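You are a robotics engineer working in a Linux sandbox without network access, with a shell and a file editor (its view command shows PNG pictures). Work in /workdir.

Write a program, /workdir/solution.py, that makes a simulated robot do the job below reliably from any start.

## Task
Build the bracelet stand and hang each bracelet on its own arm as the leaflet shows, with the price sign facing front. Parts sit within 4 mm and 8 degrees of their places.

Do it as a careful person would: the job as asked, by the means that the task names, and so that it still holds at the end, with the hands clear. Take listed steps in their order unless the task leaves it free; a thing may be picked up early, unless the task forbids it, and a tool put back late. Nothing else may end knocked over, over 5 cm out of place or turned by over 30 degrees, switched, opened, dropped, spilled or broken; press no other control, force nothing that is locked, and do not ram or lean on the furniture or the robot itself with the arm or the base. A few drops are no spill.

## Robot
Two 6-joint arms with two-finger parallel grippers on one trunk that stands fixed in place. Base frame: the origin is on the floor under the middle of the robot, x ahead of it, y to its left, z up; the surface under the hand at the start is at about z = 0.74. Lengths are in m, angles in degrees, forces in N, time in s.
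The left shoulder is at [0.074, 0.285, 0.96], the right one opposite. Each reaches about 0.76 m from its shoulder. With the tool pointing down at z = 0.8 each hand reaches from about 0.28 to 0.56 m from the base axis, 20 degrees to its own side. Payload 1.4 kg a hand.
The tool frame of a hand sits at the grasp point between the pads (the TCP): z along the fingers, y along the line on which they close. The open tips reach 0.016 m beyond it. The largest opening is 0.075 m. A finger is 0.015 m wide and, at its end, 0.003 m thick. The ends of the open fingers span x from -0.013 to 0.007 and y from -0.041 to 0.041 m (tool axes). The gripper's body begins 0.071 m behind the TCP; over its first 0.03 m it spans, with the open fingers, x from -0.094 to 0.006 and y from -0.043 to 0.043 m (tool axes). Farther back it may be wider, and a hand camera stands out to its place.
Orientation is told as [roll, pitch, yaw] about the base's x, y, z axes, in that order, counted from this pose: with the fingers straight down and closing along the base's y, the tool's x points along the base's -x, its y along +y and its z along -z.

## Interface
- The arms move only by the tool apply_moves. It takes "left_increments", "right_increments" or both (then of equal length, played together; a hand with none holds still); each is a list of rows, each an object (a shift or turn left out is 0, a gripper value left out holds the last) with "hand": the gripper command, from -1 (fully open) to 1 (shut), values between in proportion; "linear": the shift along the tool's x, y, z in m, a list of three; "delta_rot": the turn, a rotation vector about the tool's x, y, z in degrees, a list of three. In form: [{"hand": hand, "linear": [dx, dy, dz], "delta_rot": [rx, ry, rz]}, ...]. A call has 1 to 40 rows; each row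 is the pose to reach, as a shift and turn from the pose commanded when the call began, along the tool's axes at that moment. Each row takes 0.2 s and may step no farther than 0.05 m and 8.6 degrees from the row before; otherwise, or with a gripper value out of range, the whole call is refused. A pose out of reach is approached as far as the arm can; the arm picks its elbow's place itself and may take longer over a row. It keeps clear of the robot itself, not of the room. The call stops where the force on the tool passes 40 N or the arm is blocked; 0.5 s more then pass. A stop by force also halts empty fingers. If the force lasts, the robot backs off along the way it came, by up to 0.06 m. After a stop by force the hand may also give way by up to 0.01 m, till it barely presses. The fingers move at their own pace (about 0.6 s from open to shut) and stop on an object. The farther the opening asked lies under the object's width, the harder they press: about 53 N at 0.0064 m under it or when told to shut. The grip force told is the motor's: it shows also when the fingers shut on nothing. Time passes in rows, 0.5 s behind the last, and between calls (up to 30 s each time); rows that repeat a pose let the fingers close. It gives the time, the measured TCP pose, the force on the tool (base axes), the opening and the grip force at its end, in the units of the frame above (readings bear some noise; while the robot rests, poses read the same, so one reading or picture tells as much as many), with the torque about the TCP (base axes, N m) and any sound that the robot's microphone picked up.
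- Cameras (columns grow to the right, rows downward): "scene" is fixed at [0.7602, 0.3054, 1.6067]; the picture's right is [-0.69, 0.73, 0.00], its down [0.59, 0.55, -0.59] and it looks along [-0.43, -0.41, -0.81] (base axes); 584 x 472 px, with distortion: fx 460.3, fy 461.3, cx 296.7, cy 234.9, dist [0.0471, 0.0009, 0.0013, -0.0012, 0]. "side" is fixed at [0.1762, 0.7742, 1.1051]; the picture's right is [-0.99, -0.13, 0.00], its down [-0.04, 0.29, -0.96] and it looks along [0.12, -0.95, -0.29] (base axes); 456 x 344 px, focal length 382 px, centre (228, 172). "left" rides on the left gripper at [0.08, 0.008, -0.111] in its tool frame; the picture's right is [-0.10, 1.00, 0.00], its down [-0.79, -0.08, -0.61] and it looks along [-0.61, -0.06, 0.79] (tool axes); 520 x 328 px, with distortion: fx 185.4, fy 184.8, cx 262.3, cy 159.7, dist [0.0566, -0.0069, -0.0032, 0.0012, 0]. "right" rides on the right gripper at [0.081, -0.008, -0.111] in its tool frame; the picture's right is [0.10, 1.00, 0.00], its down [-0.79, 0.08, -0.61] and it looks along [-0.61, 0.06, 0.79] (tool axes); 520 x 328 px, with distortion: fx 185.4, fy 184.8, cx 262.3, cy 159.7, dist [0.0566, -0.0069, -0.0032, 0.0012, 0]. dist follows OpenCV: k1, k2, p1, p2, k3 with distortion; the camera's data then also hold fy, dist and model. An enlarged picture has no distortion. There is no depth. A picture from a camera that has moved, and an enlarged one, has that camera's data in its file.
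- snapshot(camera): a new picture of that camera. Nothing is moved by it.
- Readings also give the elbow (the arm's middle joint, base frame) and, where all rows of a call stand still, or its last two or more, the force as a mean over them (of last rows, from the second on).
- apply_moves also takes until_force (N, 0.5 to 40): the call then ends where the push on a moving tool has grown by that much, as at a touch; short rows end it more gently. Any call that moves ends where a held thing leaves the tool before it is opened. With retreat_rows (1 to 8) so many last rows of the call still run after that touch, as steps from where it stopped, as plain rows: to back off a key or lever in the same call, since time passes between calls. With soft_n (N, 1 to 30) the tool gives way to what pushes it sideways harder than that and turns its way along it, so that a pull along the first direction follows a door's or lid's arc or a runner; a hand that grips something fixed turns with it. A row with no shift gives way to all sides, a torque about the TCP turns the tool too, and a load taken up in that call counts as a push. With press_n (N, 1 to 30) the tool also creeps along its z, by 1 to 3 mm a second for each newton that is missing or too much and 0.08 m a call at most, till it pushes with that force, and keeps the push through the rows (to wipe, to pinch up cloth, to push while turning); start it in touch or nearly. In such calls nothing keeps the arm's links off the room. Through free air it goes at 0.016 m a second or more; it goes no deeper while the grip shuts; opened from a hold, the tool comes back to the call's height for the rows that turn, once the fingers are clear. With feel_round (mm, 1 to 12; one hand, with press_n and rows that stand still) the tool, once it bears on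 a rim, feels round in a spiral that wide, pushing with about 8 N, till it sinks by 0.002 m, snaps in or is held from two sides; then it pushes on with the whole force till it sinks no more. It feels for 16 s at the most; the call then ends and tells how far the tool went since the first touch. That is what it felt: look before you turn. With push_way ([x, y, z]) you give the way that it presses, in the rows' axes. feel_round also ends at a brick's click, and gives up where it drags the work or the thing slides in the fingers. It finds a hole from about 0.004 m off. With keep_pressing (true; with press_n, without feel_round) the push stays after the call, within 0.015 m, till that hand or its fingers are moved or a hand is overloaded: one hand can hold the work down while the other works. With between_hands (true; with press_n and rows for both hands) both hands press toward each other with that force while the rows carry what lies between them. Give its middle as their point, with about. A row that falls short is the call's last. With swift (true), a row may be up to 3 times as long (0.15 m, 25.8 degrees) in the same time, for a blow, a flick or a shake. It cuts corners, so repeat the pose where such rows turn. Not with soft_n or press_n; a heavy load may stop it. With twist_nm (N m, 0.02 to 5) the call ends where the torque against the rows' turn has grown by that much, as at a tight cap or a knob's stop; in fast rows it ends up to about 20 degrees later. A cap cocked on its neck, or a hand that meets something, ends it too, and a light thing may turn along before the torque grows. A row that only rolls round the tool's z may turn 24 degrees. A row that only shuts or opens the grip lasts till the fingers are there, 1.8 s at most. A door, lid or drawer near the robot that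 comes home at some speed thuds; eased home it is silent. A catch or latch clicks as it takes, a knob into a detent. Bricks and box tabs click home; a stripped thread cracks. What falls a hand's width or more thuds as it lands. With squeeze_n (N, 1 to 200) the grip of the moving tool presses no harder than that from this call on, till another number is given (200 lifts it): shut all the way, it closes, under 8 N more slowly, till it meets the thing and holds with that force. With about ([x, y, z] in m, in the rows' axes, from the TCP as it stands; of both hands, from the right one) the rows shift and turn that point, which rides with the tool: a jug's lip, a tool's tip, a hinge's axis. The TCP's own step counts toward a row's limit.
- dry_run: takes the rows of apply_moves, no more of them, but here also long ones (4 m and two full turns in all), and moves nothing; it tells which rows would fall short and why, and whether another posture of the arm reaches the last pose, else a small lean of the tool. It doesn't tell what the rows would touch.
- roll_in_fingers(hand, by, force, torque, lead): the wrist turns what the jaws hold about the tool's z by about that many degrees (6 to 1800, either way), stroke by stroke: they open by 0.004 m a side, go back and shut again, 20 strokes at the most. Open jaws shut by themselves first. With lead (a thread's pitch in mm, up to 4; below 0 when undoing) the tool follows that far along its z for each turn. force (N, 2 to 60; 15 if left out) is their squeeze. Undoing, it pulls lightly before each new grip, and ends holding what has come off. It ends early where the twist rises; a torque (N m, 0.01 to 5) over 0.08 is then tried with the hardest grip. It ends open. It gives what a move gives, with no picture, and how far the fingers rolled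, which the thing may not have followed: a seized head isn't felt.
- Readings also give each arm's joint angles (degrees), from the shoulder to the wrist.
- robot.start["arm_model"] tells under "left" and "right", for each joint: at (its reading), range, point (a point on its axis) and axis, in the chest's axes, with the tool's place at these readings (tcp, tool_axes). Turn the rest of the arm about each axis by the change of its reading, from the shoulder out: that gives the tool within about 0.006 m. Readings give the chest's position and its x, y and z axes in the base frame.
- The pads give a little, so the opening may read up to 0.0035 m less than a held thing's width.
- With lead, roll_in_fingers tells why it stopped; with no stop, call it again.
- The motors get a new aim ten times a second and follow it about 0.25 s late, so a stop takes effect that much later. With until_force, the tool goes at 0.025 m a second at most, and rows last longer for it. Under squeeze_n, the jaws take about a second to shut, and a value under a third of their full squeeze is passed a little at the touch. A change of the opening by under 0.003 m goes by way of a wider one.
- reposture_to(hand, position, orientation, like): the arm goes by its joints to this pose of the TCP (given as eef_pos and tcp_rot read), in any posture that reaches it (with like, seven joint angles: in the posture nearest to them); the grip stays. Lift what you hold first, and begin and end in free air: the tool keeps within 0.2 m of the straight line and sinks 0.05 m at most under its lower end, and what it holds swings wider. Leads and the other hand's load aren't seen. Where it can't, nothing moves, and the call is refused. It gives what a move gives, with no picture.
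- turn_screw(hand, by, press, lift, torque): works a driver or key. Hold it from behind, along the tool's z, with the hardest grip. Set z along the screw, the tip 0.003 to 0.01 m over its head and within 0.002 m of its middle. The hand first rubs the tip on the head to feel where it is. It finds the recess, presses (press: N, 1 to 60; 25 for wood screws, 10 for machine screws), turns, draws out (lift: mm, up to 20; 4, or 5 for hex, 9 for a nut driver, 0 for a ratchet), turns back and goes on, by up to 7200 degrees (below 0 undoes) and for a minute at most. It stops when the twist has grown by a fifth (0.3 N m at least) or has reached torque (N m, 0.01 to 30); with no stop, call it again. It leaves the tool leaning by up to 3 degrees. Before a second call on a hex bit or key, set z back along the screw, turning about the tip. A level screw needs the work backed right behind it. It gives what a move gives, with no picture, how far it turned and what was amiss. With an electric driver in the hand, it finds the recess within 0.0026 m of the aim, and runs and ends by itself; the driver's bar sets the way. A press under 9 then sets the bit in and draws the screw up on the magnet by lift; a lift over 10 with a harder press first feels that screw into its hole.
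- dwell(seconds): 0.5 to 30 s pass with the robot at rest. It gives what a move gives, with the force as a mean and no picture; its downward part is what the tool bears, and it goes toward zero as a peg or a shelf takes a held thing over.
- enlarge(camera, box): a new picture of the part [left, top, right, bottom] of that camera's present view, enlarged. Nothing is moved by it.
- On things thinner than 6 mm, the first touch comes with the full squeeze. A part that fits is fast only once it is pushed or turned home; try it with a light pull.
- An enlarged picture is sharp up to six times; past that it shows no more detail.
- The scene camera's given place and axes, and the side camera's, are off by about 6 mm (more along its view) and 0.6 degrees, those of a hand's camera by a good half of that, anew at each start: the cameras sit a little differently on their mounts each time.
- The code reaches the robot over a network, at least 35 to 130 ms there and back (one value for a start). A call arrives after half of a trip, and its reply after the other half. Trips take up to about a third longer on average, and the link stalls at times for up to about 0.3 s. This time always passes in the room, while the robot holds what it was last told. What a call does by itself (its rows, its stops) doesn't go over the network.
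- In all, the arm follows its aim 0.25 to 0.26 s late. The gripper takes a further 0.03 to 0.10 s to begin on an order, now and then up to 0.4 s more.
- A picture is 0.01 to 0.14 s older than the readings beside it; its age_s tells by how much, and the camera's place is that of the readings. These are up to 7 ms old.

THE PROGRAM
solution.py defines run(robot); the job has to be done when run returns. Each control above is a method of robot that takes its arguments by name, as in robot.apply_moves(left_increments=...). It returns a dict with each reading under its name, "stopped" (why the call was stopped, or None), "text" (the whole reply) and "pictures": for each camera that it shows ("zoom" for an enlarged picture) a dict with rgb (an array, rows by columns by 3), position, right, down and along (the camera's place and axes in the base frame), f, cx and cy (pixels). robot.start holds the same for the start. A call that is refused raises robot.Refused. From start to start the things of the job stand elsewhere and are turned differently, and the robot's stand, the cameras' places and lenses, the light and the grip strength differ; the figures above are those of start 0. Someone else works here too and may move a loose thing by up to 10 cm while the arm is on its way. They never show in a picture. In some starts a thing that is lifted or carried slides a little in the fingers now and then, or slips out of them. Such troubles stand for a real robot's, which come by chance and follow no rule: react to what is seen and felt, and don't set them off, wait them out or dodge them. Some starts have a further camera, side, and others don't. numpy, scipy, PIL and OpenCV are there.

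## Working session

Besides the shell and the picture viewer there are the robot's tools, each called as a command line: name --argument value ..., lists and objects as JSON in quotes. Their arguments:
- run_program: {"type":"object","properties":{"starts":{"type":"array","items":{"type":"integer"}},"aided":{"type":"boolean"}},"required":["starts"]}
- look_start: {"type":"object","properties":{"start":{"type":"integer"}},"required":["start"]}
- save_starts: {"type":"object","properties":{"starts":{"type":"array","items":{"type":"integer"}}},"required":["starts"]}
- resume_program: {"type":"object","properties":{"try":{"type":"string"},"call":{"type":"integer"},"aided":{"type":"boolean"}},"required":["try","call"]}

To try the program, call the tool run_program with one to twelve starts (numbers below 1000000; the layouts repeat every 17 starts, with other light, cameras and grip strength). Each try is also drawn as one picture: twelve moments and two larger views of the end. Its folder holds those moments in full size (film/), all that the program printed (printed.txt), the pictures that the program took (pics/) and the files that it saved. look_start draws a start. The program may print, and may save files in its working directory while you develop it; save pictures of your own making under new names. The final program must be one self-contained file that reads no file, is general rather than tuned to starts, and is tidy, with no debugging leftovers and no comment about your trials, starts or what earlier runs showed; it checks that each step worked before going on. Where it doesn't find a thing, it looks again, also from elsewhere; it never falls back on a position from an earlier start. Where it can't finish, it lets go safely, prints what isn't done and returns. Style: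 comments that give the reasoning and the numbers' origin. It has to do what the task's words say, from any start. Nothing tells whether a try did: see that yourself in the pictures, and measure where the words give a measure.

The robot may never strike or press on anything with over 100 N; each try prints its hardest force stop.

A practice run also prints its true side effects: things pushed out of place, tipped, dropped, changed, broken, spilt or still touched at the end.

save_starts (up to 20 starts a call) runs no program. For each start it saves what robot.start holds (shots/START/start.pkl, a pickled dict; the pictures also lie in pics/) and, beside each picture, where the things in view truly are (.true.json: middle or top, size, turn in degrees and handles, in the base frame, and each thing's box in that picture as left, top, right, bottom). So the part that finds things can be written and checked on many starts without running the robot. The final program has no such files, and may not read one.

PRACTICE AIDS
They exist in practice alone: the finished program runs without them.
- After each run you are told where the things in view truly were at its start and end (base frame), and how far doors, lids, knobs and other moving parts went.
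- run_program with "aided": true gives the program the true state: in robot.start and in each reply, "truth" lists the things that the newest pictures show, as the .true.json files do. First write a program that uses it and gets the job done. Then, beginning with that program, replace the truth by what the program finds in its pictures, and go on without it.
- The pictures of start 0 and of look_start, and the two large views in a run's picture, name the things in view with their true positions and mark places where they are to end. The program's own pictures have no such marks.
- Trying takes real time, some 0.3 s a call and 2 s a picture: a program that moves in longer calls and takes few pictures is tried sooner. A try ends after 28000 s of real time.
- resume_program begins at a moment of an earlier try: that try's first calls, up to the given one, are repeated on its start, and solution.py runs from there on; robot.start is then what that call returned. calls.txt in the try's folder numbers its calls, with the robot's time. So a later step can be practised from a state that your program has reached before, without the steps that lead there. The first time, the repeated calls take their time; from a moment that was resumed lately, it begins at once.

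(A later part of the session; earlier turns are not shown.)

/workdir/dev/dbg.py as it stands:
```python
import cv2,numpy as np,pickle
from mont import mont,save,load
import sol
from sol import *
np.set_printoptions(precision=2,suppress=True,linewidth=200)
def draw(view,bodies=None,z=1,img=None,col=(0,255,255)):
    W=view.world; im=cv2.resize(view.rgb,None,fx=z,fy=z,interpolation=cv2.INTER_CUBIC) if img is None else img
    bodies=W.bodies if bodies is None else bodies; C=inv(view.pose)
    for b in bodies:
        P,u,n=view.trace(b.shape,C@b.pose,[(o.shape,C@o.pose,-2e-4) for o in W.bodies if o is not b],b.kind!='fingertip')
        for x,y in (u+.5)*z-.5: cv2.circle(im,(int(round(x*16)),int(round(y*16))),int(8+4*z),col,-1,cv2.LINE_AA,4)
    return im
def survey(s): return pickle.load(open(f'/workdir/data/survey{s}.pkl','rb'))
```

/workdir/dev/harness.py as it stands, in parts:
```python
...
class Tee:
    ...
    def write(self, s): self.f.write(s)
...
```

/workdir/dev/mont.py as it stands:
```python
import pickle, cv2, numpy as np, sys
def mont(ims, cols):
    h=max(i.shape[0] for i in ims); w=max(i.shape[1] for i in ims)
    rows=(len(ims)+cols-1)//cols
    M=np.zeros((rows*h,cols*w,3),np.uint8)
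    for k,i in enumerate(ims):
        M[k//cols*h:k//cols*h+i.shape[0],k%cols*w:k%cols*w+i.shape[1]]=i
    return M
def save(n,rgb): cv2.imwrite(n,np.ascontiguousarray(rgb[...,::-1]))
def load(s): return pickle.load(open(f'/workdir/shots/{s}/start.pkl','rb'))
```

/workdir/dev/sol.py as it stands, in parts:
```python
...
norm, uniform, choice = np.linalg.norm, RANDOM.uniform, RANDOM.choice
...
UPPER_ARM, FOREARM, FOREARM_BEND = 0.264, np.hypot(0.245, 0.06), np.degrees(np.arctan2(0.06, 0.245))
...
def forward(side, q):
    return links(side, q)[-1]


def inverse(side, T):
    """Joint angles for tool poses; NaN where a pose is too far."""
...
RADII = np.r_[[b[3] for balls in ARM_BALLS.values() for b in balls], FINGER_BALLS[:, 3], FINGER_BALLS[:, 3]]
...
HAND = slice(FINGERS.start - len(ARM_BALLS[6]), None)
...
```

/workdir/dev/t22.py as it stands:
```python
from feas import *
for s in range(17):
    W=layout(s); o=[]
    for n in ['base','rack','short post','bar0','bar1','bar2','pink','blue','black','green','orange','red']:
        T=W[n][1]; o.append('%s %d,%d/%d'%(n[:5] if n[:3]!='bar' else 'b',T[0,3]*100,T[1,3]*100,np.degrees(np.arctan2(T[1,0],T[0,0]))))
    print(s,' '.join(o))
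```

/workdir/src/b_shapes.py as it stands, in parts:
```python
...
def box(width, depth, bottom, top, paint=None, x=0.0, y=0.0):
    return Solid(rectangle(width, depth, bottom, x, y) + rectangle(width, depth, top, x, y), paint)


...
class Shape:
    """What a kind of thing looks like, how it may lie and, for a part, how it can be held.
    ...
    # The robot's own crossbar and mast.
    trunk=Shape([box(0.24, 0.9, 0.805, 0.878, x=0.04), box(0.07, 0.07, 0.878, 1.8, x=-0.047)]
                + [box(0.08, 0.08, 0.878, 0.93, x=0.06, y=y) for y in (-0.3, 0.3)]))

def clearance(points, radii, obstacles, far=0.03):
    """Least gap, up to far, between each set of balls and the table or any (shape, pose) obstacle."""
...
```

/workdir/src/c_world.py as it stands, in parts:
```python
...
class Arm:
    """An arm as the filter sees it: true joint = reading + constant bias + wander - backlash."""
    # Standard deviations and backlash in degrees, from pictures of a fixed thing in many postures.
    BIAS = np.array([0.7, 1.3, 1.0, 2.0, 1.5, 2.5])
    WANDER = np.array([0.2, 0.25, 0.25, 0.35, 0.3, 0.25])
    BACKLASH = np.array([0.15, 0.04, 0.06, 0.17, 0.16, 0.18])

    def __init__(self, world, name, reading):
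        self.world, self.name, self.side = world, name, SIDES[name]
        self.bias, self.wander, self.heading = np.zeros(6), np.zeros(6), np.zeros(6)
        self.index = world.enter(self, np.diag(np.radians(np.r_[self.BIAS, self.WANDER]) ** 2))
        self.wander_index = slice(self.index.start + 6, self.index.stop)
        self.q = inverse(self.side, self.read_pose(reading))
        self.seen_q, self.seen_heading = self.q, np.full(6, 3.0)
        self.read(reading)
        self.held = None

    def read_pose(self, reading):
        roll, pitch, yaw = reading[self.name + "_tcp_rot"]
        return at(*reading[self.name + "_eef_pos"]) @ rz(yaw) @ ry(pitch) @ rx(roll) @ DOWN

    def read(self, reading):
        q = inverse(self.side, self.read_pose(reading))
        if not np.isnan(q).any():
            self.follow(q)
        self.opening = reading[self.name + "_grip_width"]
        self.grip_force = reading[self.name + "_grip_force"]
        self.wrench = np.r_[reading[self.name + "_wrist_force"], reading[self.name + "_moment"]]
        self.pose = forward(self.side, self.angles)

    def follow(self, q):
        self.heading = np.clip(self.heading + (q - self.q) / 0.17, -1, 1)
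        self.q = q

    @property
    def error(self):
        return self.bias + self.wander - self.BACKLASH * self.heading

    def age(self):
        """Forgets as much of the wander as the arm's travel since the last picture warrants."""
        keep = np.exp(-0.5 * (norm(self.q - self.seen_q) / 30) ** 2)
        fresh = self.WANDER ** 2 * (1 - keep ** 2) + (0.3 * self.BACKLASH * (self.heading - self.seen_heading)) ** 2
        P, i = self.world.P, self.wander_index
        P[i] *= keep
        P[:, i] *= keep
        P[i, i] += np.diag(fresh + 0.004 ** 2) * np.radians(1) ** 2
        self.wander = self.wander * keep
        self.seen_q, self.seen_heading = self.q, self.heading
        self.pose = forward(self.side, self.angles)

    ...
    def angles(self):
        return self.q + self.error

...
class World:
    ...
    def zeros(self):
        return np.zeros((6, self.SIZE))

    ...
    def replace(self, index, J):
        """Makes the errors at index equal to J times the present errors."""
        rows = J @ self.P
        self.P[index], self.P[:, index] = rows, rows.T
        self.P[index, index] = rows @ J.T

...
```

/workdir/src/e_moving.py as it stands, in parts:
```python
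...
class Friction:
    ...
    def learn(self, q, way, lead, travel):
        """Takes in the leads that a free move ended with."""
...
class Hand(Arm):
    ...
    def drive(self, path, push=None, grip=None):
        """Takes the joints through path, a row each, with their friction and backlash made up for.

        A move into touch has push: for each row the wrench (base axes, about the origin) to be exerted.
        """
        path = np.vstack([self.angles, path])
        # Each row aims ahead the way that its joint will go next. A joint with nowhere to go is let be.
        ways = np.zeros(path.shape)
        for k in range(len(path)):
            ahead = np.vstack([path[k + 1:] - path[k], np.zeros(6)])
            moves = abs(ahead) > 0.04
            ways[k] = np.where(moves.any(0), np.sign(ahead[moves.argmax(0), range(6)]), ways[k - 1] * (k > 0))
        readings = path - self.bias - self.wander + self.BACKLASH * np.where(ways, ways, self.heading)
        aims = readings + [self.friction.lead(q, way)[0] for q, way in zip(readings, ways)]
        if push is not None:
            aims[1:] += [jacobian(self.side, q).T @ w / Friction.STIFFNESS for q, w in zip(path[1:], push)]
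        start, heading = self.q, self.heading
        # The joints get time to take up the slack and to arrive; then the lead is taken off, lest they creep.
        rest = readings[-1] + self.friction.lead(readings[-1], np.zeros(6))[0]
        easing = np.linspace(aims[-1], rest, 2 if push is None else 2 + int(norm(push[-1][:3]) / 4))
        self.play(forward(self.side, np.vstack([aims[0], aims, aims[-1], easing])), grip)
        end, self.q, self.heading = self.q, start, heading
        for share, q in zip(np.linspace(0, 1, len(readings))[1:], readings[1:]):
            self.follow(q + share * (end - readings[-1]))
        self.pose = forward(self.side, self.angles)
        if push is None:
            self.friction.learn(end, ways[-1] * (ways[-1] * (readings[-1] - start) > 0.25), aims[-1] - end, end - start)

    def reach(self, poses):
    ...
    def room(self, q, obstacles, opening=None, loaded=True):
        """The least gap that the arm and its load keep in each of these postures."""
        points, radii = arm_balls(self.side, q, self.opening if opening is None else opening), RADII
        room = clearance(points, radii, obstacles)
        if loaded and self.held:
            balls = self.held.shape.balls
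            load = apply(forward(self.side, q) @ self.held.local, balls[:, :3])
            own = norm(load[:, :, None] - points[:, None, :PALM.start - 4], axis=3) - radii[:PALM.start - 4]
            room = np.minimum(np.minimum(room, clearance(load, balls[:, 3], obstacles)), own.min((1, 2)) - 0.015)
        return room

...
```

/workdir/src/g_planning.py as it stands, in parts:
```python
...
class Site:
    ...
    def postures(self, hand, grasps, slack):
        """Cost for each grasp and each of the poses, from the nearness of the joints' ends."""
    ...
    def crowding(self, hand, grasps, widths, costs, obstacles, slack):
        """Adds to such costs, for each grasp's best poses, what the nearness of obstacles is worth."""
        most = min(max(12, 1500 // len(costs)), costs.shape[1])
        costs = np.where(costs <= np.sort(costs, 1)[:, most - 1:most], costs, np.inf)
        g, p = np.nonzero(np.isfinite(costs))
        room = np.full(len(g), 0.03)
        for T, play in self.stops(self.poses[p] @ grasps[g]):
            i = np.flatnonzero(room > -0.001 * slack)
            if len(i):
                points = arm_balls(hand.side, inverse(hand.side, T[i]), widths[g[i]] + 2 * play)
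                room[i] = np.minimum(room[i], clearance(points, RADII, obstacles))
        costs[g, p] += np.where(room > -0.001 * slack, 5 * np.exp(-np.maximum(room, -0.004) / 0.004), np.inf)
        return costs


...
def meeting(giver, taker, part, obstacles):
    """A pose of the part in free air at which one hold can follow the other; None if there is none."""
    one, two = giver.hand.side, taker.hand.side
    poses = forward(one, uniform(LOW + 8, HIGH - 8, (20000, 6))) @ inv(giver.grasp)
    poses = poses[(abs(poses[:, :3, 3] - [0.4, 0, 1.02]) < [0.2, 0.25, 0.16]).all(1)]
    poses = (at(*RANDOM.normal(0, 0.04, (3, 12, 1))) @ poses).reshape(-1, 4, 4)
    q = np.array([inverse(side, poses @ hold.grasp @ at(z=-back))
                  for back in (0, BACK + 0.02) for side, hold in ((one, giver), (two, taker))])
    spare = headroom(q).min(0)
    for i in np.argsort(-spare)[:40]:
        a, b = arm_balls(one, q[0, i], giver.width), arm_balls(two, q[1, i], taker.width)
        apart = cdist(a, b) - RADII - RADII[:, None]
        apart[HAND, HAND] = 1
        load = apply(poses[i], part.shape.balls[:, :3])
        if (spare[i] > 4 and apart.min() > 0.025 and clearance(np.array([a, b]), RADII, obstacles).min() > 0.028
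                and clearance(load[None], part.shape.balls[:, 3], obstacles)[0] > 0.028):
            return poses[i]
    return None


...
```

View /workdir/runs/022_start4/film.png

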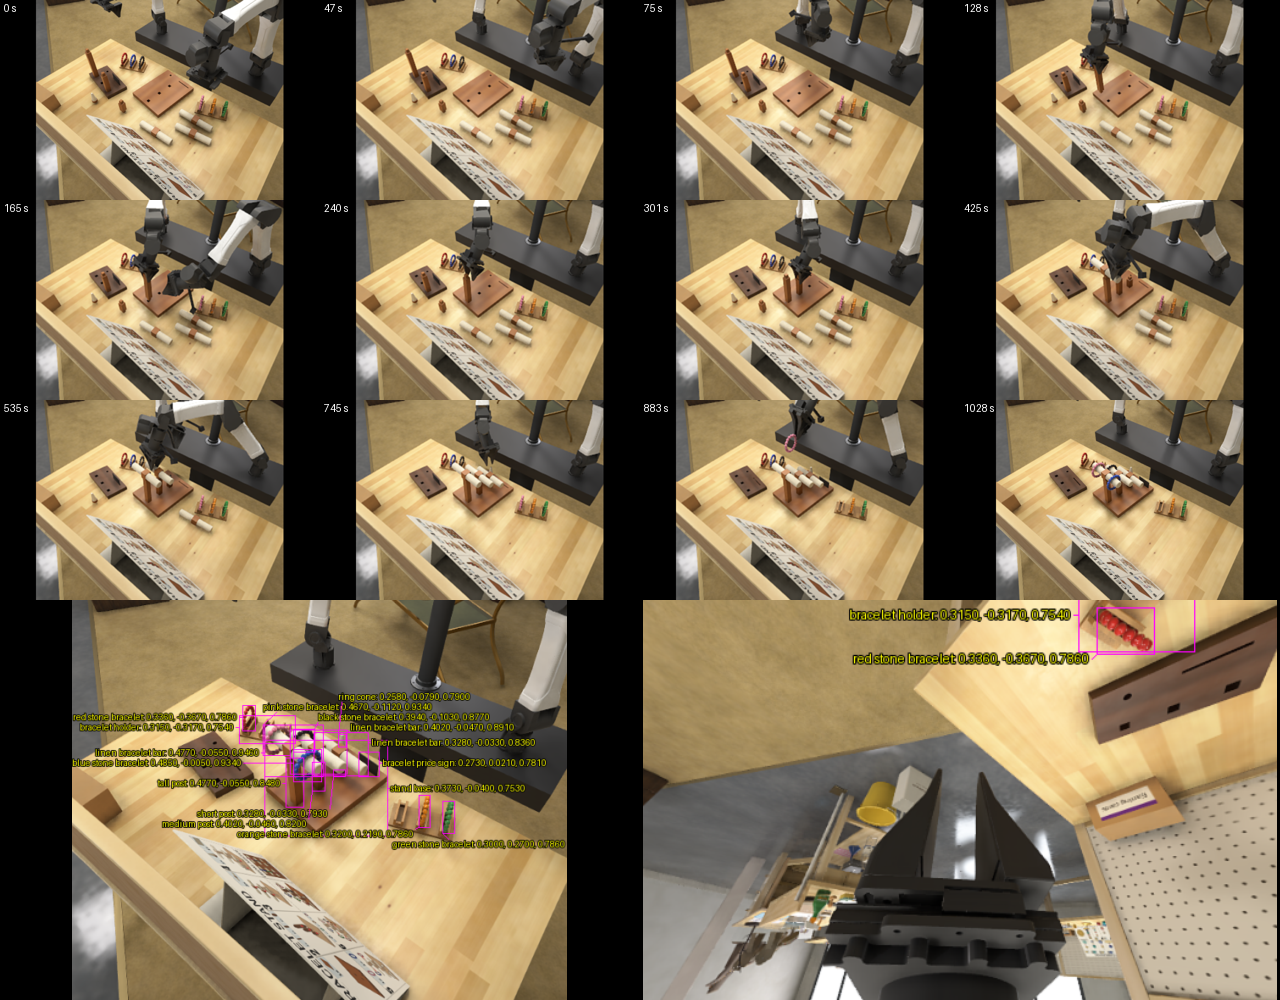

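```bash
cd /workdir; grep -n "plug\|offset\|pushed\|strut\|doubt\|slide\|DONE" runs/022_start4/log.txt | sed -n 1,140p; cat dev/t20.py; python dev/t22.py 2>/dev/null | head -40
```

```text
6:  slide c40 miss [1.7 0.4 1.1] 0.5 deg Fz -1 w 37.8 
8:  slide c42 miss [-0.3 -0.1 -0.9] 0.2 deg Fz 0 w 37.8 
9:  slide c44 miss [ 1.3 -0.4  2.3] 0.2 deg Fz -1 w 23.3 kg 0.80
11:plug c45 t120 cpu10 right cost 0.0 at [ 66.9   1.  133.9] tall post
14:   strut [ -1.4 -41.9 317.2] [-0.  -0.5]
17:   doubt 0.26
18:   offset [ 1.  -1.5 29.7]
19:  slide c52 miss [ 1.2 -1.1  4.9] 0.7 deg Fz 3 w 23.3 kg 0.74
20:  slide c53 miss [0.2 1.2 0.4] 0.2 deg Fz 1 w 23.3 kg 0.74
21:   pushed 4 [-0.3  0.9 18.3]
24:   doubt 0.47
25:   offset [ 1.2 -1.9 21. ]
26:  slide c56 miss [-0.4  1.3 -1.9] 0.2 deg Fz 0 w 23.3 kg 0.77
29:   doubt 0.26
30:   offset [-1.6 -2.  26.8]
31:  slide c59 miss [2.7 0.1 5.9] 0.7 deg Fz 4 w 23.3 kg 0.77
32:  slide c60 miss [ 0.4 -0.4  0.3] 0.1 deg Fz 1 w 23.3 kg 0.77
33:   pushed 4 [-0.9  3.4 19.3]
39:   doubt 0.47
40:   offset [ 0.4  1.6 22.4]
41:  slide c66 miss [2.3 0.9 1.4] 0.4 deg Fz -0 w 23.3 kg 0.76
51:   doubt 0.89
52:   offset [-1.6  2.2 34. ]
53:  slide c76 miss [ 3.   1.2 11. ] 0.8 deg Fz 5 w 23.3 kg 0.76
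54:  slide c77 miss [0.4 0.7 0.8] 0.2 deg Fz 1 w 23.3 kg 0.76
55:   pushed 4 [-3.3  2.2 24.8]
65:   doubt 1.09
66:   offset [-3.6  1.8 27.1]
67:  slide c87 miss [-0.1  0.3 -0.1] 0.1 deg Fz -0 w 23.3 kg 0.77
71:   doubt 0.49
72:   offset [-2.3 -5.  27.5]
73:  slide c91 miss [10.1 -1.3  9.7] 1.9 deg Fz 4 w 23.3 kg 0.77
74:  slide c92 miss [0.9 0.1 0.6] 0.2 deg Fz 0 w 23.3 kg 0.77
75:   pushed 4 [-0.1  8.9 23.3]
81:   doubt 0.27
82:   offset [ 2.9 -7.6 19.2]
83:  slide c98 miss [-1.7  4.2 -0.6] 0.9 deg Fz -1 w 23.3 kg 0.77
86:   doubt 0.25
87:   offset [-3.4 -3.7 28.6]
88:  slide c101 miss [-0.3 -0.4  5. ] 0.5 deg Fz 3 w 23.3 kg 0.77
89:  slide c102 miss [ 0.6 -0.   0.3] 0.1 deg Fz 2 w 23.3 kg 0.77
90:   pushed 4 [-0.6 -0.5 18.4]
93:   doubt 0.24
94:   offset [-1.6 -1.1 18.7]
95:  slide c105 miss [-0.7  0.1  0.3] 0.1 deg Fz -0 w 23.3 kg 0.77
98:   doubt 0.24
99:   offset [-0.8 -1.1 30.7]
100:  slide c108 miss [-0.   0.5  0.5] 0.2 deg Fz -2 w 23.3 kg 0.77
101:  slide c109 miss [ 0.  -0.2  1.8] 0.4 deg Fz 1 w 23.3 kg 0.77
102:   pushed 0 [-0.3 -0.5  0.8]
109:   doubt 0.40
110:   offset [-0.4  1.5  0.7]
111:  slide c117 miss [-0.4 -1.2 -3.8] 0.4 deg Fz -0 w 37.4 
113:DONE tall post 83 [ 0.   0.  -0.6 -0.3  0.2  0.2]
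118:  slide c124 miss [ 0.1  0.2 -0.7] 0.3 deg Fz -0 w 37.4 
120:  slide c126 miss [ 0.2 -0.7  0.5] 0.2 deg Fz 1 w 37.4 
121:  slide c128 miss [1.3 0.2 1.4] 0.2 deg Fz -0 w 23.1 kg 0.57
123:plug c129 t260 cpu21 right cost 0.0 at [64.1  0.6 87.8] medium post
126:   strut [ -1.4 -72.5 266.5] [-0.  -0.8]
129:   doubt 0.28
130:   offset [-5.   3.9 38.4]
131:  slide c137 miss [0.5 0.7 5.2] 0.4 deg Fz 2 w 23.1 kg 0.51
132:  slide c138 miss [-0.2  0.1 -0.1] 0.1 deg Fz 1 w 23.1 kg 0.51
133:   pushed 4 [-0.8 -0.6 18.1]
136:   doubt 0.28
137:   offset [ 0.2 -1.4 17.9]
138:  slide c141 miss [ 0.3  0.3 -0.6] 0.4 deg Fz -1 w 23.1 kg 0.50
141:   doubt 0.28
142:   offset [ 0.8 -0.4 29.9]
143:  slide c144 miss [2.2 2.5 7.8] 0.5 deg Fz 5 w 23.1 kg 0.50
144:  slide c145 miss [0.6 1.3 0.2] 0.4 deg Fz -0 w 23.1 kg 0.50
145:   pushed 4 [-4.3  1.8 20.9]
148:   doubt 0.28
149:   offset [-4.6  1.7 17.9]
150:  slide c148 miss [-0.1  0.2 -0.4] 0.2 deg Fz -0 w 23.1 kg 0.52
153:   doubt 0.28
154:   offset [ 2.3 -1.9 28.9]
155:  slide c151 miss [ 0.4 -0.5 -0. ] 0.2 deg Fz 0 w 23.1 kg 0.52
156:  slide c152 miss [0.1 0.  0.4] 0.1 deg Fz 1 w 23.1 kg 0.52
157:   pushed 0 [ 1.5 -1.  -0.6]
163:   doubt 0.42
164:   offset [-0.2  0.6  0.6]
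165:  slide c159 miss [ 0.6  0.9 -0.2] 0.3 deg Fz -0 w 37.2 
167:DONE medium post 42 [-0.   0.1 -0.4  0.5  0.3  0. ]
172:  slide c166 miss [-2.6 -1.6 -0.9] 0.6 deg Fz 0 w 37.2 
174:  slide c168 miss [-2.2 -0.9 -1.3] 0.5 deg Fz 0 w 37.2 
175:  slide c170 miss [1.8 0.7 2.3] 0.4 deg Fz -1 w 23.1 kg 0.29
177:plug c171 t344 cpu23 right cost 0.0 at [27.2 -0.1 53.6] short post
180:   strut [  0.5 -55.6 224.4] [ 0.  -0.8]
183:   doubt 0.31
184:   offset [-0.7 -0.1 31.7]
185:  slide c179 miss [ 0.9 -0.5  0.5] 0.3 deg Fz 0 w 23.1 kg 0.27
186:  slide c180 miss [0.2 0.7 0.8] 0.2 deg Fz 2 w 23.1 kg 0.27
187:   pushed 0 [-0.4  0.3 -0.2]
193:   doubt 0.37
194:   offset [-0.4  0.7 -0.4]
195:  slide c187 miss [0.5 2.  1.6] 0.2 deg Fz -1 w 37.2 
197:DONE short post 28 [-0.   0.  -0.1  0.2  0.2 -0. ]
202:  slide c195 miss [-1.8  0.9 -1.4] 0.4 deg Fz 0 w 45.1 
204:  slide c197 miss [-0.2  1.  -0. ] 0.4 deg Fz 0 w 45.1 
205:  slide c199 miss [-1.4  0.3 -2.5] 0.3 deg Fz -0 w 29.7 kg 0.83
207:plug c200 t413 cpu25 left cost 0.2 at [-61.3   0.3  34.4] bar
210:   strut [-88.8 -51.  190.2] [-0.8 -0.8]
216:   doubt 0.38
217:   offset [ 1.4  0.7 27.1]
218:  slide c210 miss [ 1.7 -0.6  4.9] 1.0 deg Fz -0 w 29.7 kg 0.81
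219:  slide c211 miss [-0.2 -1.3  0. ] 0.7 deg Fz 0 w 29.7 kg 0.81
220:   pushed 4 [ 1.1  1.1 18. ]
224:   doubt 0.38
225:   offset [-2.   2.2 18.2]
226:  slide c215 miss [ 1.  -0.3  1.2] 0.2 deg Fz 0 w 29.7 kg 0.82
230:   doubt 0.34
231:   offset [ 2.3 -2.1 31.3]
232:  slide c219 miss [ 0.2 -0.3 -0.3] 0.1 deg Fz -1 w 29.7 kg 0.82
233:  slide c220 miss [1.2 0.4 1.6] 0.4 deg Fz 0 w 29.7 kg 0.82
234:   pushed 0 [-0.3 -0.5  0.6]
241:   doubt 0.36
242:   offset [-0.5  0.7  0.6]
243:  slide c229 miss [-0.3 -0.9  1.1] 0.1 deg Fz 0 w 43.8 
245:DONE bar 42 [-0.  -0.  -0.5  0.  -0.1  0.7]
250:  slide c236 miss [ 0.9 -0.3  0. ] 0.2 deg Fz -0 w 44.9 
252:  slide c238 miss [ 0.6 -0.7  0.9] 0.5 deg Fz -1 w 44.9 
253:  slide c240 miss [-1.2  0.4 -2.2] 0.2 deg Fz -0 w 29.7 kg 0.83
255:plug c241 t494 cpu27 left cost 0.2 at [35.4 -0.5  4.9] bar
258:   strut [ 33.2 -37.7 198.4] [ 0.6 -0.7]
264:   doubt 0.46
265:   offset [-0.4  1.  30.9]
266:  slide c252 miss [ 0.8 -0.1  5. ] 0.6 deg Fz 0 w 29.7 kg 0.80
267:  slide c253 miss [-0.7  0.2  0.3] 0.1 deg Fz 0 w 29.7 kg 0.80
268:   pushed 4 [ 0.6 -0.5 18.3]
275:   doubt 0.34
276:   offset [ 0.9 -1.2 19.2]
277:  slide c261 miss [0.2 1.3 1.3] 0.1 deg Fz -2 w 29.7 kg 0.77
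281:   doubt 0.39
282:   offset [-1.5 -0.4 31.1]
283:  slide c265 miss [-0.3 -0.9  6. ] 0.6 deg Fz 2 w 29.7 kg 0.77
284:  slide c266 miss [-0.3 -0.6 -0.1] 0.2 deg Fz 0 w 29.7 kg 0.77
285:   pushed 4 [ 2.1 -0.8 18.9]
289:   doubt 0.38
290:   offset [ 3.  -1.6 18.5]
from dbg import *
from feas import layout
import time,sys
def world(s):
    W=World(type('R',(),dict(start=load(s)))); L=layout(s); B={}
    for n,(k,T) in L.items():
        if k!='trunk': B[n]=Body(W,k,T)
    for a in W.arms:
        a.q=inverse(a.side,tool(0.2, 0.5 * a.side, 1.05, 50 * a.side, 15)); a.pose=forward(a.side,a.angles)
    return W,B
if __name__=='__main__':
  for s in map(int,sys.argv[1:]):
    W,B=world(s); base=B['base']
    for n in POSTS:
        b=B[n]; goal=base.pose@at(0,POSTS[n][1],BASE_TOP-TENON); t0=time.time()
        G,w,c=b.shape.grasps(4000)
        for h in W.arms:
            f=best_grasps(h,[Site(goal,[(0,0,.015),(0,0,.03)]),Site(b.pose@b.shape.turns,[(0,0,.015),(0,0,.03)])],G,w,c+blind_cost(G),h.obstacles(b))
            if f:
                cost,g,_,(P,Q)=f[0]; t1=time.time(); r=h.route(inverse(h.side,Q@g@at(z=-BACK)),h.obstacles(),.038,.022)
                print(s,n,h.name,len(f),'%.2f'%cost,'foot',inv(g)[:3,3]*1e3,inverse(h.side,Q@g).round(),inverse(h.side,P@g).round(),r and len(r),'%.2f %.2f'%(t1-t0,time.time()-t1))
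        b.local=goal
0 base 27,-15/-104 rack 39,-41/-91 short 59,-49/150 b 36,8/-59 b 38,25/-1 b 49,-8/93 pink 24,3/13 blue 23,-38/-1 black 23,-33/-1 green 21,14/13 orang 22,9/13 red 23,-44/-1
1 base 47,4/87 rack 62,-24/-75 short 29,-8/7 b 46,25/-93 b 52,25/93 b 60,28/-75 pink 38,26/13 blue 42,-17/12 black 41,-12/12 green 35,37/13 orang 37,32/13 red 43,-23/12
2 base 31,-2/-90 rack 51,-30/-93 short 34,-23/-173 b 39,22/-86 b 53,2/93 b 47,20/96 pink 24,16/1 blue 22,-31/12 black 21,-26/12 green 24,27/1 orang 24,22/1 red 23,-36/12
3 base 34,-12/-96 rack 46,-37/-97 short 66,-32/-137 b 39,13/-90 b 45,21/92 b 51,21/-88 pink 27,3/10 blue 25,-34/3 black 25,-29/3 green 25,14/10 orang 26,9/10 red 25,-40/3
4 base 37,-4/-98 rack 53,-33/-103 short 59,-12/94 b 42,19/-88 b 49,22/-82 b 59,8/-88 pink 33,16/20 blue 31,-31/22 black 29,-26/22 green 30,27/20 orang 31,22/20 red 33,-36/22
5 base 47,-15/-83 rack 59,-43/-86 short 46,-31/-179 b 45,8/-97 b 53,10/-88 b 61,10/-89 pink 35,2/20 blue 37,-37/-18 black 38,-32/-18 green 31,13/20 orang 33,8/20 red 35,-43/-18
6 base 31,0/-89 rack 60,-24/-112 short 32,-32/-62 b 56,14/92 b 35,20/-82 b 50,14/-91 pink 24,18/0 blue 22,-22/-11 black 23,-17/-11 green 24,29/0 orang 24,23/0 red 21,-27/-11
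7 base 50,-15/-96 rack 63,-39/-97 short 55,-56/143 b 54,7/-74 b 34,18/84 b 68,9/71 pink 42,4/-2 blue 44,-37/10 black 43,-31/10 green 42,15/-2 orang 42,10/-2 red 45,-42/10
8 base 46,-9/-88 rack 54,-40/-79 short 72,-49/77 b 45,15/-96 b 52,11/-80 b 60,16/85 pink 35,12/-1 blue 36,-31/-6 black 37,-26/-6 green 35,23/-1 orang 35,17/-1 red 36,-36/-6
9 base 38,-1/-79 rack 58,-27/-108 short 42,-27/124 b 42,26/-93 b 49,27/-101 b 59,12/79 pink 32,17/-6 blue 28,-26/21 black 26,-21/21 green 33,28/-6 orang 33,22/-6 red 30,-32/21
10 base 42,-2/-86 rack 51,-34/-113 short 25,-25/-147 b 39,25/-84 b 46,24/-84 b 55,20/70 pink 27,17/-8 blue 32,-24/1 black 32,-19/1 green 28,28/-8 orang 28,23/-8 red 32,-30/1
11 base 46,-11/82 rack 63,-37/-73 short 47,-40/-10 b 33,21/-89 b 53,14/-93 b 62,12/94 pink 44,12/-4 blue 34,-35/-1 black 34,-30/-1 green 45,24/-4 orang 44,18/-4 red 34,-41/-1
12 base 41,-9/-86 rack 55,-34/-81 short 75,-29/102 b 48,13/-101 b 44,31/-175 b 60,11/-93 pink 31,8/-14 blue 31,-34/-1 black 31,-29/-1 green 34,19/-14 orang 33,14/-14 red 31,-40/-1
13 base 32,-8/88 rack 50,-33/-99 short 35,-27/-35 b 52,0/-91 b 42,24/77 b 51,20/-103 pink 29,14/-3 blue 27,-32/6 black 27,-26/6 green 29,25/-3 orang 29,20/-3 red 28,-37/6
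14 base 42,1/-91 rack 69,-21/-91 short 28,-16/82 b 47,23/-76 b 58,23/105 b 52,39/-170 pink 33,16/-21 blue 39,-27/-16 black 41,-22/-16 green 37,27/-21 orang 35,22/-21 red 37,-33/-16
15 base 33,2/-87 rack 47,-22/-84 short 29,-39/14 b 38,24/-70 b 54,3/93 b 28,37/-170 pink 27,17/0 blue 28,-22/-26 black 30,-17/-26 green 27,29/0 orang 27,23/0 red 25,-27/-26
16 base 53,-11/-94 rack 64,-36/-70 short 34,-20/-34 b 50,18/-90 b 56,15/-84 b 64,10/-89 pink 36,6/-18 blue 43,-33/16 black 42,-28/16 green 40,16/-18 orang 38,11/-18 red 45,-38/16
```

```bash
cd /workdir; python - <<'EOF'
import re
def sub(path, old, new, count=1):
    s=open(path).read(); assert old in s, (path, old); open(path,'w').write(s.replace(old,new,count))
sub('src/b_shapes.py','trunk=Shape([box(0.24, 0.9, 0.805, 0.878, x=0.04), box(0.07, 0.07, 0.878, 1.8, x=-0.047)]\n                + [box(0.08, 0.08, 0.878, 0.93, x=0.06, y=y) for y in (-0.3, 0.3)]))',
 'trunk=Shape([box(0.234, 0.9, 0.805, 0.868, x=0.042), box(0.07, 0.07, 0.868, 1.8, x=-0.047)]\n                + [box(0.08, 0.08, 0.868, 0.93, x=0.06, y=y) for y in (-0.3, 0.3)]))')
open('src/b_shapes.py','a').write('''

def arm_room(points, obstacles):
    """Least gap that the balls of an arm keep from the obstacles, and its hand from its own upper arm."""
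    elbow = points[:, 4:5]
    down = (points[:, :1] - elbow) / norm(points[:, :1] - elbow, axis=2, keepdims=True)
    offset = points[:, HAND] - elbow
    offset -= np.clip((offset * down).sum(2, keepdims=True), 0, UPPER_ARM) * down
    return np.minimum(clearance(points, RADII, obstacles), (norm(offset, axis=2) - RADII[HAND]).min(1) - RADII[0])
''')
sub('src/e_moving.py','room = clearance(points, radii, obstacles)\n','room = arm_room(points, obstacles)\n')
sub('src/g_planning.py','np.minimum(room[i], clearance(points, RADII, obstacles))','np.minimum(room[i], arm_room(points, obstacles))')
sub('src/g_planning.py','clearance(np.array([a, b]), RADII, obstacles).min()','arm_room(np.array([a, b]), obstacles).min()')
# slack
sub('src/c_world.py','constant bias + wander - backlash."""\n    # Standard deviations and backlash in degrees, from pictures of a fixed thing in many postures.',
 'constant bias + wander - slack."""\n    # In degrees, from pictures of a fixed thing in many postures: two standard deviations, how far a motor\n    # can turn before its link follows, and how much of that slack is left after a move.')
sub('src/c_world.py','BACKLASH = np.array([0.15, 0.04, 0.06, 0.17, 0.16, 0.18])','FREE_PLAY = np.array([0.16, 0.06, 0.08, 0.1, 0.16, 0.16])\n    BACKLASH = np.array([0.09, 0, 0, 0, 0.055, 0.07])')
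sub('src/c_world.py','self.bias, self.wander, self.heading = np.zeros(6), np.zeros(6), np.zeros(6)','self.bias, self.wander, self.slack = np.zeros((3, 6))')
sub('src/c_world.py','''        self.q = inverse(self.side, self.read_pose(reading))
        self.seen_q, self.seen_heading = self.q, np.full(6, 3.0)
''','''        self.q = self.seen_q = inverse(self.side, self.read_pose(reading))
''')
sub('src/c_world.py','            self.follow(q)\n','            self.slack, self.q = np.clip(self.slack + q - self.q, -self.FREE_PLAY, self.FREE_PLAY), q\n')
sub('src/c_world.py','''    def follow(self, q):
        self.heading = np.clip(self.heading + (q - self.q) / 0.17, -1, 1)
        self.q = q

    @property
    def error(self):
        return self.bias + self.wander - self.BACKLASH * self.heading

''','')
sub('src/c_world.py','(0.3 * self.BACKLASH * (self.heading - self.seen_heading)) ** 2','np.minimum(abs(self.q - self.seen_q) / 3, 0.04) ** 2')
sub('src/c_world.py','''        self.wander = self.wander * keep
        self.seen_q, self.seen_heading = self.q, self.heading
''','''        self.wander, self.seen_q = self.wander * keep, self.q
''')
sub('src/c_world.py','return self.q + self.error','return self.q + self.bias + self.wander - self.slack')
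sub('src/e_moving.py','self.BACKLASH * np.where(ways, ways, self.heading)','np.where(ways, self.BACKLASH * ways, self.slack)')
sub('src/e_moving.py','start, heading = self.q, self.heading','start = self.q')
sub('src/e_moving.py','''        end, self.q, self.heading = self.q, start, heading
        for share, q in zip(np.linspace(0, 1, len(readings))[1:], readings[1:]):
            self.follow(q + share * (end - readings[-1]))
        self.pose = forward(self.side, self.angles)
        if push is None:
            self.friction.learn(end, ways[-1] * (ways[-1] * (readings[-1] - start) > 0.25), aims[-1] - end, end - start)
''','''        moved = (ways[-1] != 0) & ((ways[-1] * (self.q - start) > 0.1) | (np.ptp(readings, axis=0) > 1))
        self.slack = np.where(moved, self.BACKLASH * ways[-1], self.slack)
        self.pose = forward(self.side, self.angles)
        if push is None:
            self.friction.learn(self.q, ways[-1], aims[-1] - self.q, self.q - start)
''')
EOF
grep -n "\.error\|heading" src/*.py; python dev/build.py; grep -n "out of reach" runs/022_start4/log.txt | cut -c1-400; cat dev/t16.py | head -50; cd dev; (time python t23.py 0 1 7 11 13 2 6 15) 2>&1 | tail -12
```

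```text
src/a_geometry.py:122:    """Tool pose with the fingers tilted from straight down toward the heading yaw."""
src/d_finding.py:57:        """The best (score, pose) for a shape in a resting pose, over all places and headings."""
src/d_finding.py:62:        best, heading = np.zeros((rows, columns)), np.zeros((rows, columns))
src/d_finding.py:66:            heading[score > best] = yaw
src/d_finding.py:69:        found = [(best[j, i], at(self.xs[i], self.ys[j]) @ rz(heading[j, i]) @ rest) for j, i in peaks]
457:  >> 406 apply_moves ["left hand out of reach, approached as far as the arm can: row 25 (row 25: the arm would meet the robot's body; short by 0.008 m and 2.0 degrees)"]
458:  >> 407 apply_moves ["left hand out of reach, approached as far as the arm can: row 1 (row 1: the arm would meet the robot's body; short by 0.011 m and 4.0 degrees)"]
523:  >> 481 apply_moves ["right hand out of reach, approached as far as the arm can: row 15 (row 15: the arm would meet the robot's body; short by 0.004 m and 1.0 degrees)"]
524:TROUBLE right arm: right hand out of reach, approached as far as the arm can
from t14 import *
def stock(s):
    W,V=start(s); L=layout(s); t0=time.time(); out=[]
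    for kind in ['base','rack','tall post','medium post','leaflet','carton','bar','bar','bar',*BRACELETS,'sign','short post','cone']:
        b=Body(W,kind,at(z=-1),0*np.eye(6)); E=Evidence(V,WORK_AREA,b)
        G=guesses_for(b,E,[at(z=TABLE)@b.shape.rests[0]],1 if kind=='base' else 3)
        sup=best_guess(b,V,G,*((12,10) if kind=='base' else (4,3)))
        if kind in BRACELETS:
            T=b.pose; Body(W,'slot',at(T[0,3],T[1,3],TABLE)@rz(np.degrees(np.arctan2(-T[0,1],T[1,1]))),0*np.eye(6))
        if kind=='base': fix=L['base'][1]@inv(b.pose)
        c=[T for k,T in L.values() if k==kind]
        if c:
            d,a=gap(chain(np.array(c),b.shape.turns),fix@b.pose); i=np.argmin(d+a/1000); 
            sc=E.score(b.shape,b.pose); bad=d[i]>.014 or a[i]>10; (bad or sc<.3 or sup<.75) and out.append(f'{kind[:3]} {sc:.2f} {sup:.2f} {d[i]*1e3:.0f}/{a[i]:.0f}' +'!!'*bool(bad))
        elif sup<.8: out.append(f'{kind[:3]} {E.score(b.shape,b.pose):.2f} {sup:.2f}')
    print(s,'|'.join(out),'%.0fs'%(time.time()-t0),flush=True)
    return W,V
if __name__=='__main__':
    ims=[]
    for s in map(int,sys.argv[1:]):
        W,V=stock(s); ims+=[draw(V[i],W.bodies[-1:]+[b for b in W.bodies if b.kind=='leaflet']) for i in (4,7,8)]
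    save('../v/a.png',mont(ims[:12],3))
0 0.0 bar1:l3.1 bar0:r2.5 cone:NONE sign:NONE | 17s
1 0.0 bar0:l2.7 cone:l3.7 sign:r4.1 orange:NONE red:r9.5 11s black:l2.8 green:l2.9 | 33s
7 0.0 bar2:l7.8>r1.4 bar0:r4.5 bar1:r3.1 | 12s
11 0.0 bar2:l3.5 bar1:l2.6 cone:r2.9 orange:r10.5 11s red:r3.8 11s black:r2.8 green:l0.0>r2.7 12s | 40s
13 0.0 cone:r5.3 orange:l3.8 13s red:r2.6 black:r2.8 green:l4.9 16s | 39s
2 0.0 bar2:l2.8 bar0:l2.6 cone:r2.7 sign:r5.0 | 11s
6 0.0 bar0:l2.8 bar2:l2.9 bar1:l2.6 cone:r2.6 sign:r2.6 | 11s
15 0.0 bar0:l3.0 bar2:l2.7 | 13s

real	2m56.671s
user	4m42.123s
sys	0m4.851s
```

```bash
cd /workdir/dev; export OMP_NUM_THREADS=1 OPENBLAS_NUM_THREADS=1; (python t23.py 0:.042 0:.08 1:.042 1:.08 2:.02 2:.04 3 4 5 8 9 > /tmp/a.txt 2>&1 &  python t23.py 11:.042 11:.08 13:-.04 7:-.04 10 12 14 16 16:-.04 > /tmp/b.txt 2>&1; wait); cat /tmp/a.txt /tmp/b.txt
```

```text
0 0.042 bar1:l3.2 bar0:r2.5 cone:r2.4 | 15s
0 0.08 bar2:r2.2 bar1:l4.2 bar0:r2.8 | 18s
1 0.042 bar0:l2.5 cone:l2.3 orange:l4.2 11s red:r5.6 11s black:l2.8 green:l2.8 | 31s
1 0.08 bar0:l2.3 orange:l3.7 12s red:r4.4 11s black:l2.8 green:l2.8 | 32s
2 0.02 bar2:l2.9 bar0:l2.8 cone:r2.1 | 9s
2 0.04 bar2:l2.7 bar0:l2.6 | 9s
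3 0.0 bar2:l3.2 bar1:l2.8 bar0:l3.0 cone:r2.1 | 13s
4 0.0 bar2:l2.4 bar1:l2.7 bar0:l2.6 | 9s
5 0.0 bar2:l2.8>r1.4 bar1:r3.6 bar0:l2.9 | 13s
8 0.0 bar2:l2.7>r1.4 bar1:l3.4 bar0:r3.0 | 10s
9 0.0 bar2:l3.5 bar1:l2.9 bar0:l2.5 | 9s
11 0.042 bar2:l3.5 bar1:l2.1 cone:r2.1 orange:r5.1 12s red:r3.0 black:r2.8 green:l0.0>r2.6 13s | 31s
11 0.08 bar2:l3.2 orange:r4.6 12s red:r2.8 black:r2.8 green:l0.0>r2.6 14s | 32s
13 -0.04 bar0:l2.3 cone:r6.3 orange:l4.5 13s red:r2.7 black:r2.8 green:l0.0>r2.6 14s | 37s
7 -0.04 bar2:l7.4>r1.4 bar0:r4.3 bar1:r3.1 | 13s
10 0.0 bar2:l0.6>r1.5 bar1:l3.1 bar0:l2.8 | 10s
12 0.0 bar2:l4.7 bar0:r3.1 bar1:l3.0 | 11s
14 0.0 bar1:l3.0 bar2:l3.1 bar0:l2.8 sign:r5.1 | 9s
16 0.0 bar2:l3.4>r1.5 bar1:l0.8>r1.4 bar0:r3.5 sign:r2.1 | 14s
16 -0.04 bar2:l3.6>r1.4 bar1:l3.7 bar0:l3.2 | 13s
```

```bash
cd /workdir/dev; cat t14.py | head -60; cat dbg.py | head -40
```

```text
from dbg import *
from feas import layout
import time,sys
def start(s,skip=(1,)):
    W=World(type('R',(),dict(start=load(s)))); i=0; V=[]
    for h,k,r,p in survey(s):
        for a in W.arms: a.read(r)
        if k in('open','shut'):
            v=View(W,h,p); arm=W.cameras[h].parent; m0=W.cameras[h].local; m=Match(v,[Fingertip(arm,1),Fingertip(arm,-1)],6,.8); 
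            if m.score>.55: m.commit()
            W.remove(v); W.tips=getattr(W,'tips',[])+[(m.score,to_twist(inv(m0)@W.cameras[h].local)*[1e3,1e3,1e3,57,57,57])]
        elif k=='view':
            if i%7 not in skip: V.append(View(W,h,p))
            i+=1
    return W,V
if __name__=='__main__':
  M=[]
  for s in range(17):
    W,V=start(s); L=layout(s); t0=time.time(); M+=[t[1] for t in W.tips[:2]]
    c=Evidence(V,WORK_AREA).candidates(SHAPES['base'],at(z=TABLE),2); t1=time.time()
    b=Body(W,'base',EYE,0*np.eye(6))
    sup=best_guess(b,V,[(sc,T@F,resting(T,.012,4)) for sc,T in c[:1] for F in (EYE,rz(180))],12,10)
    print(s,'tips',np.array([t[0] for t in W.tips]),'cand',[round(x[0],2) for x in c],'%.0f %.0f'%tuple(np.array(gap(c[0][1],L['base'][1]))*[1e3,1]),'sup %.2f'%sup,to_twist(inv(L['base'][1])@b.pose)[[0,1,5]]*[1e3,1e3,57],np.array([v.matched.get(b,(0,))[0] for v in V]).round(1),'%.1f %.1f'%(t1-t0,time.time()-t1))
  print(np.mean(M,0),np.std(M,0))
import cv2,numpy as np,pickle
from mont import mont,save,load
import sol
from sol import *
np.set_printoptions(precision=2,suppress=True,linewidth=200)
def draw(view,bodies=None,z=1,img=None,col=(0,255,255)):
    W=view.world; im=cv2.resize(view.rgb,None,fx=z,fy=z,interpolation=cv2.INTER_CUBIC) if img is None else img
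    bodies=W.bodies if bodies is None else bodies; C=inv(view.pose)
    for b in bodies:
        P,u,n=view.trace(b.shape,C@b.pose,[(o.shape,C@o.pose,-2e-4) for o in W.bodies if o is not b],b.kind!='fingertip')
        for x,y in (u+.5)*z-.5: cv2.circle(im,(int(round(x*16)),int(round(y*16))),int(8+4*z),col,-1,cv2.LINE_AA,4)
    return im
def survey(s): return pickle.load(open(f'/workdir/data/survey{s}.pkl','rb'))
```

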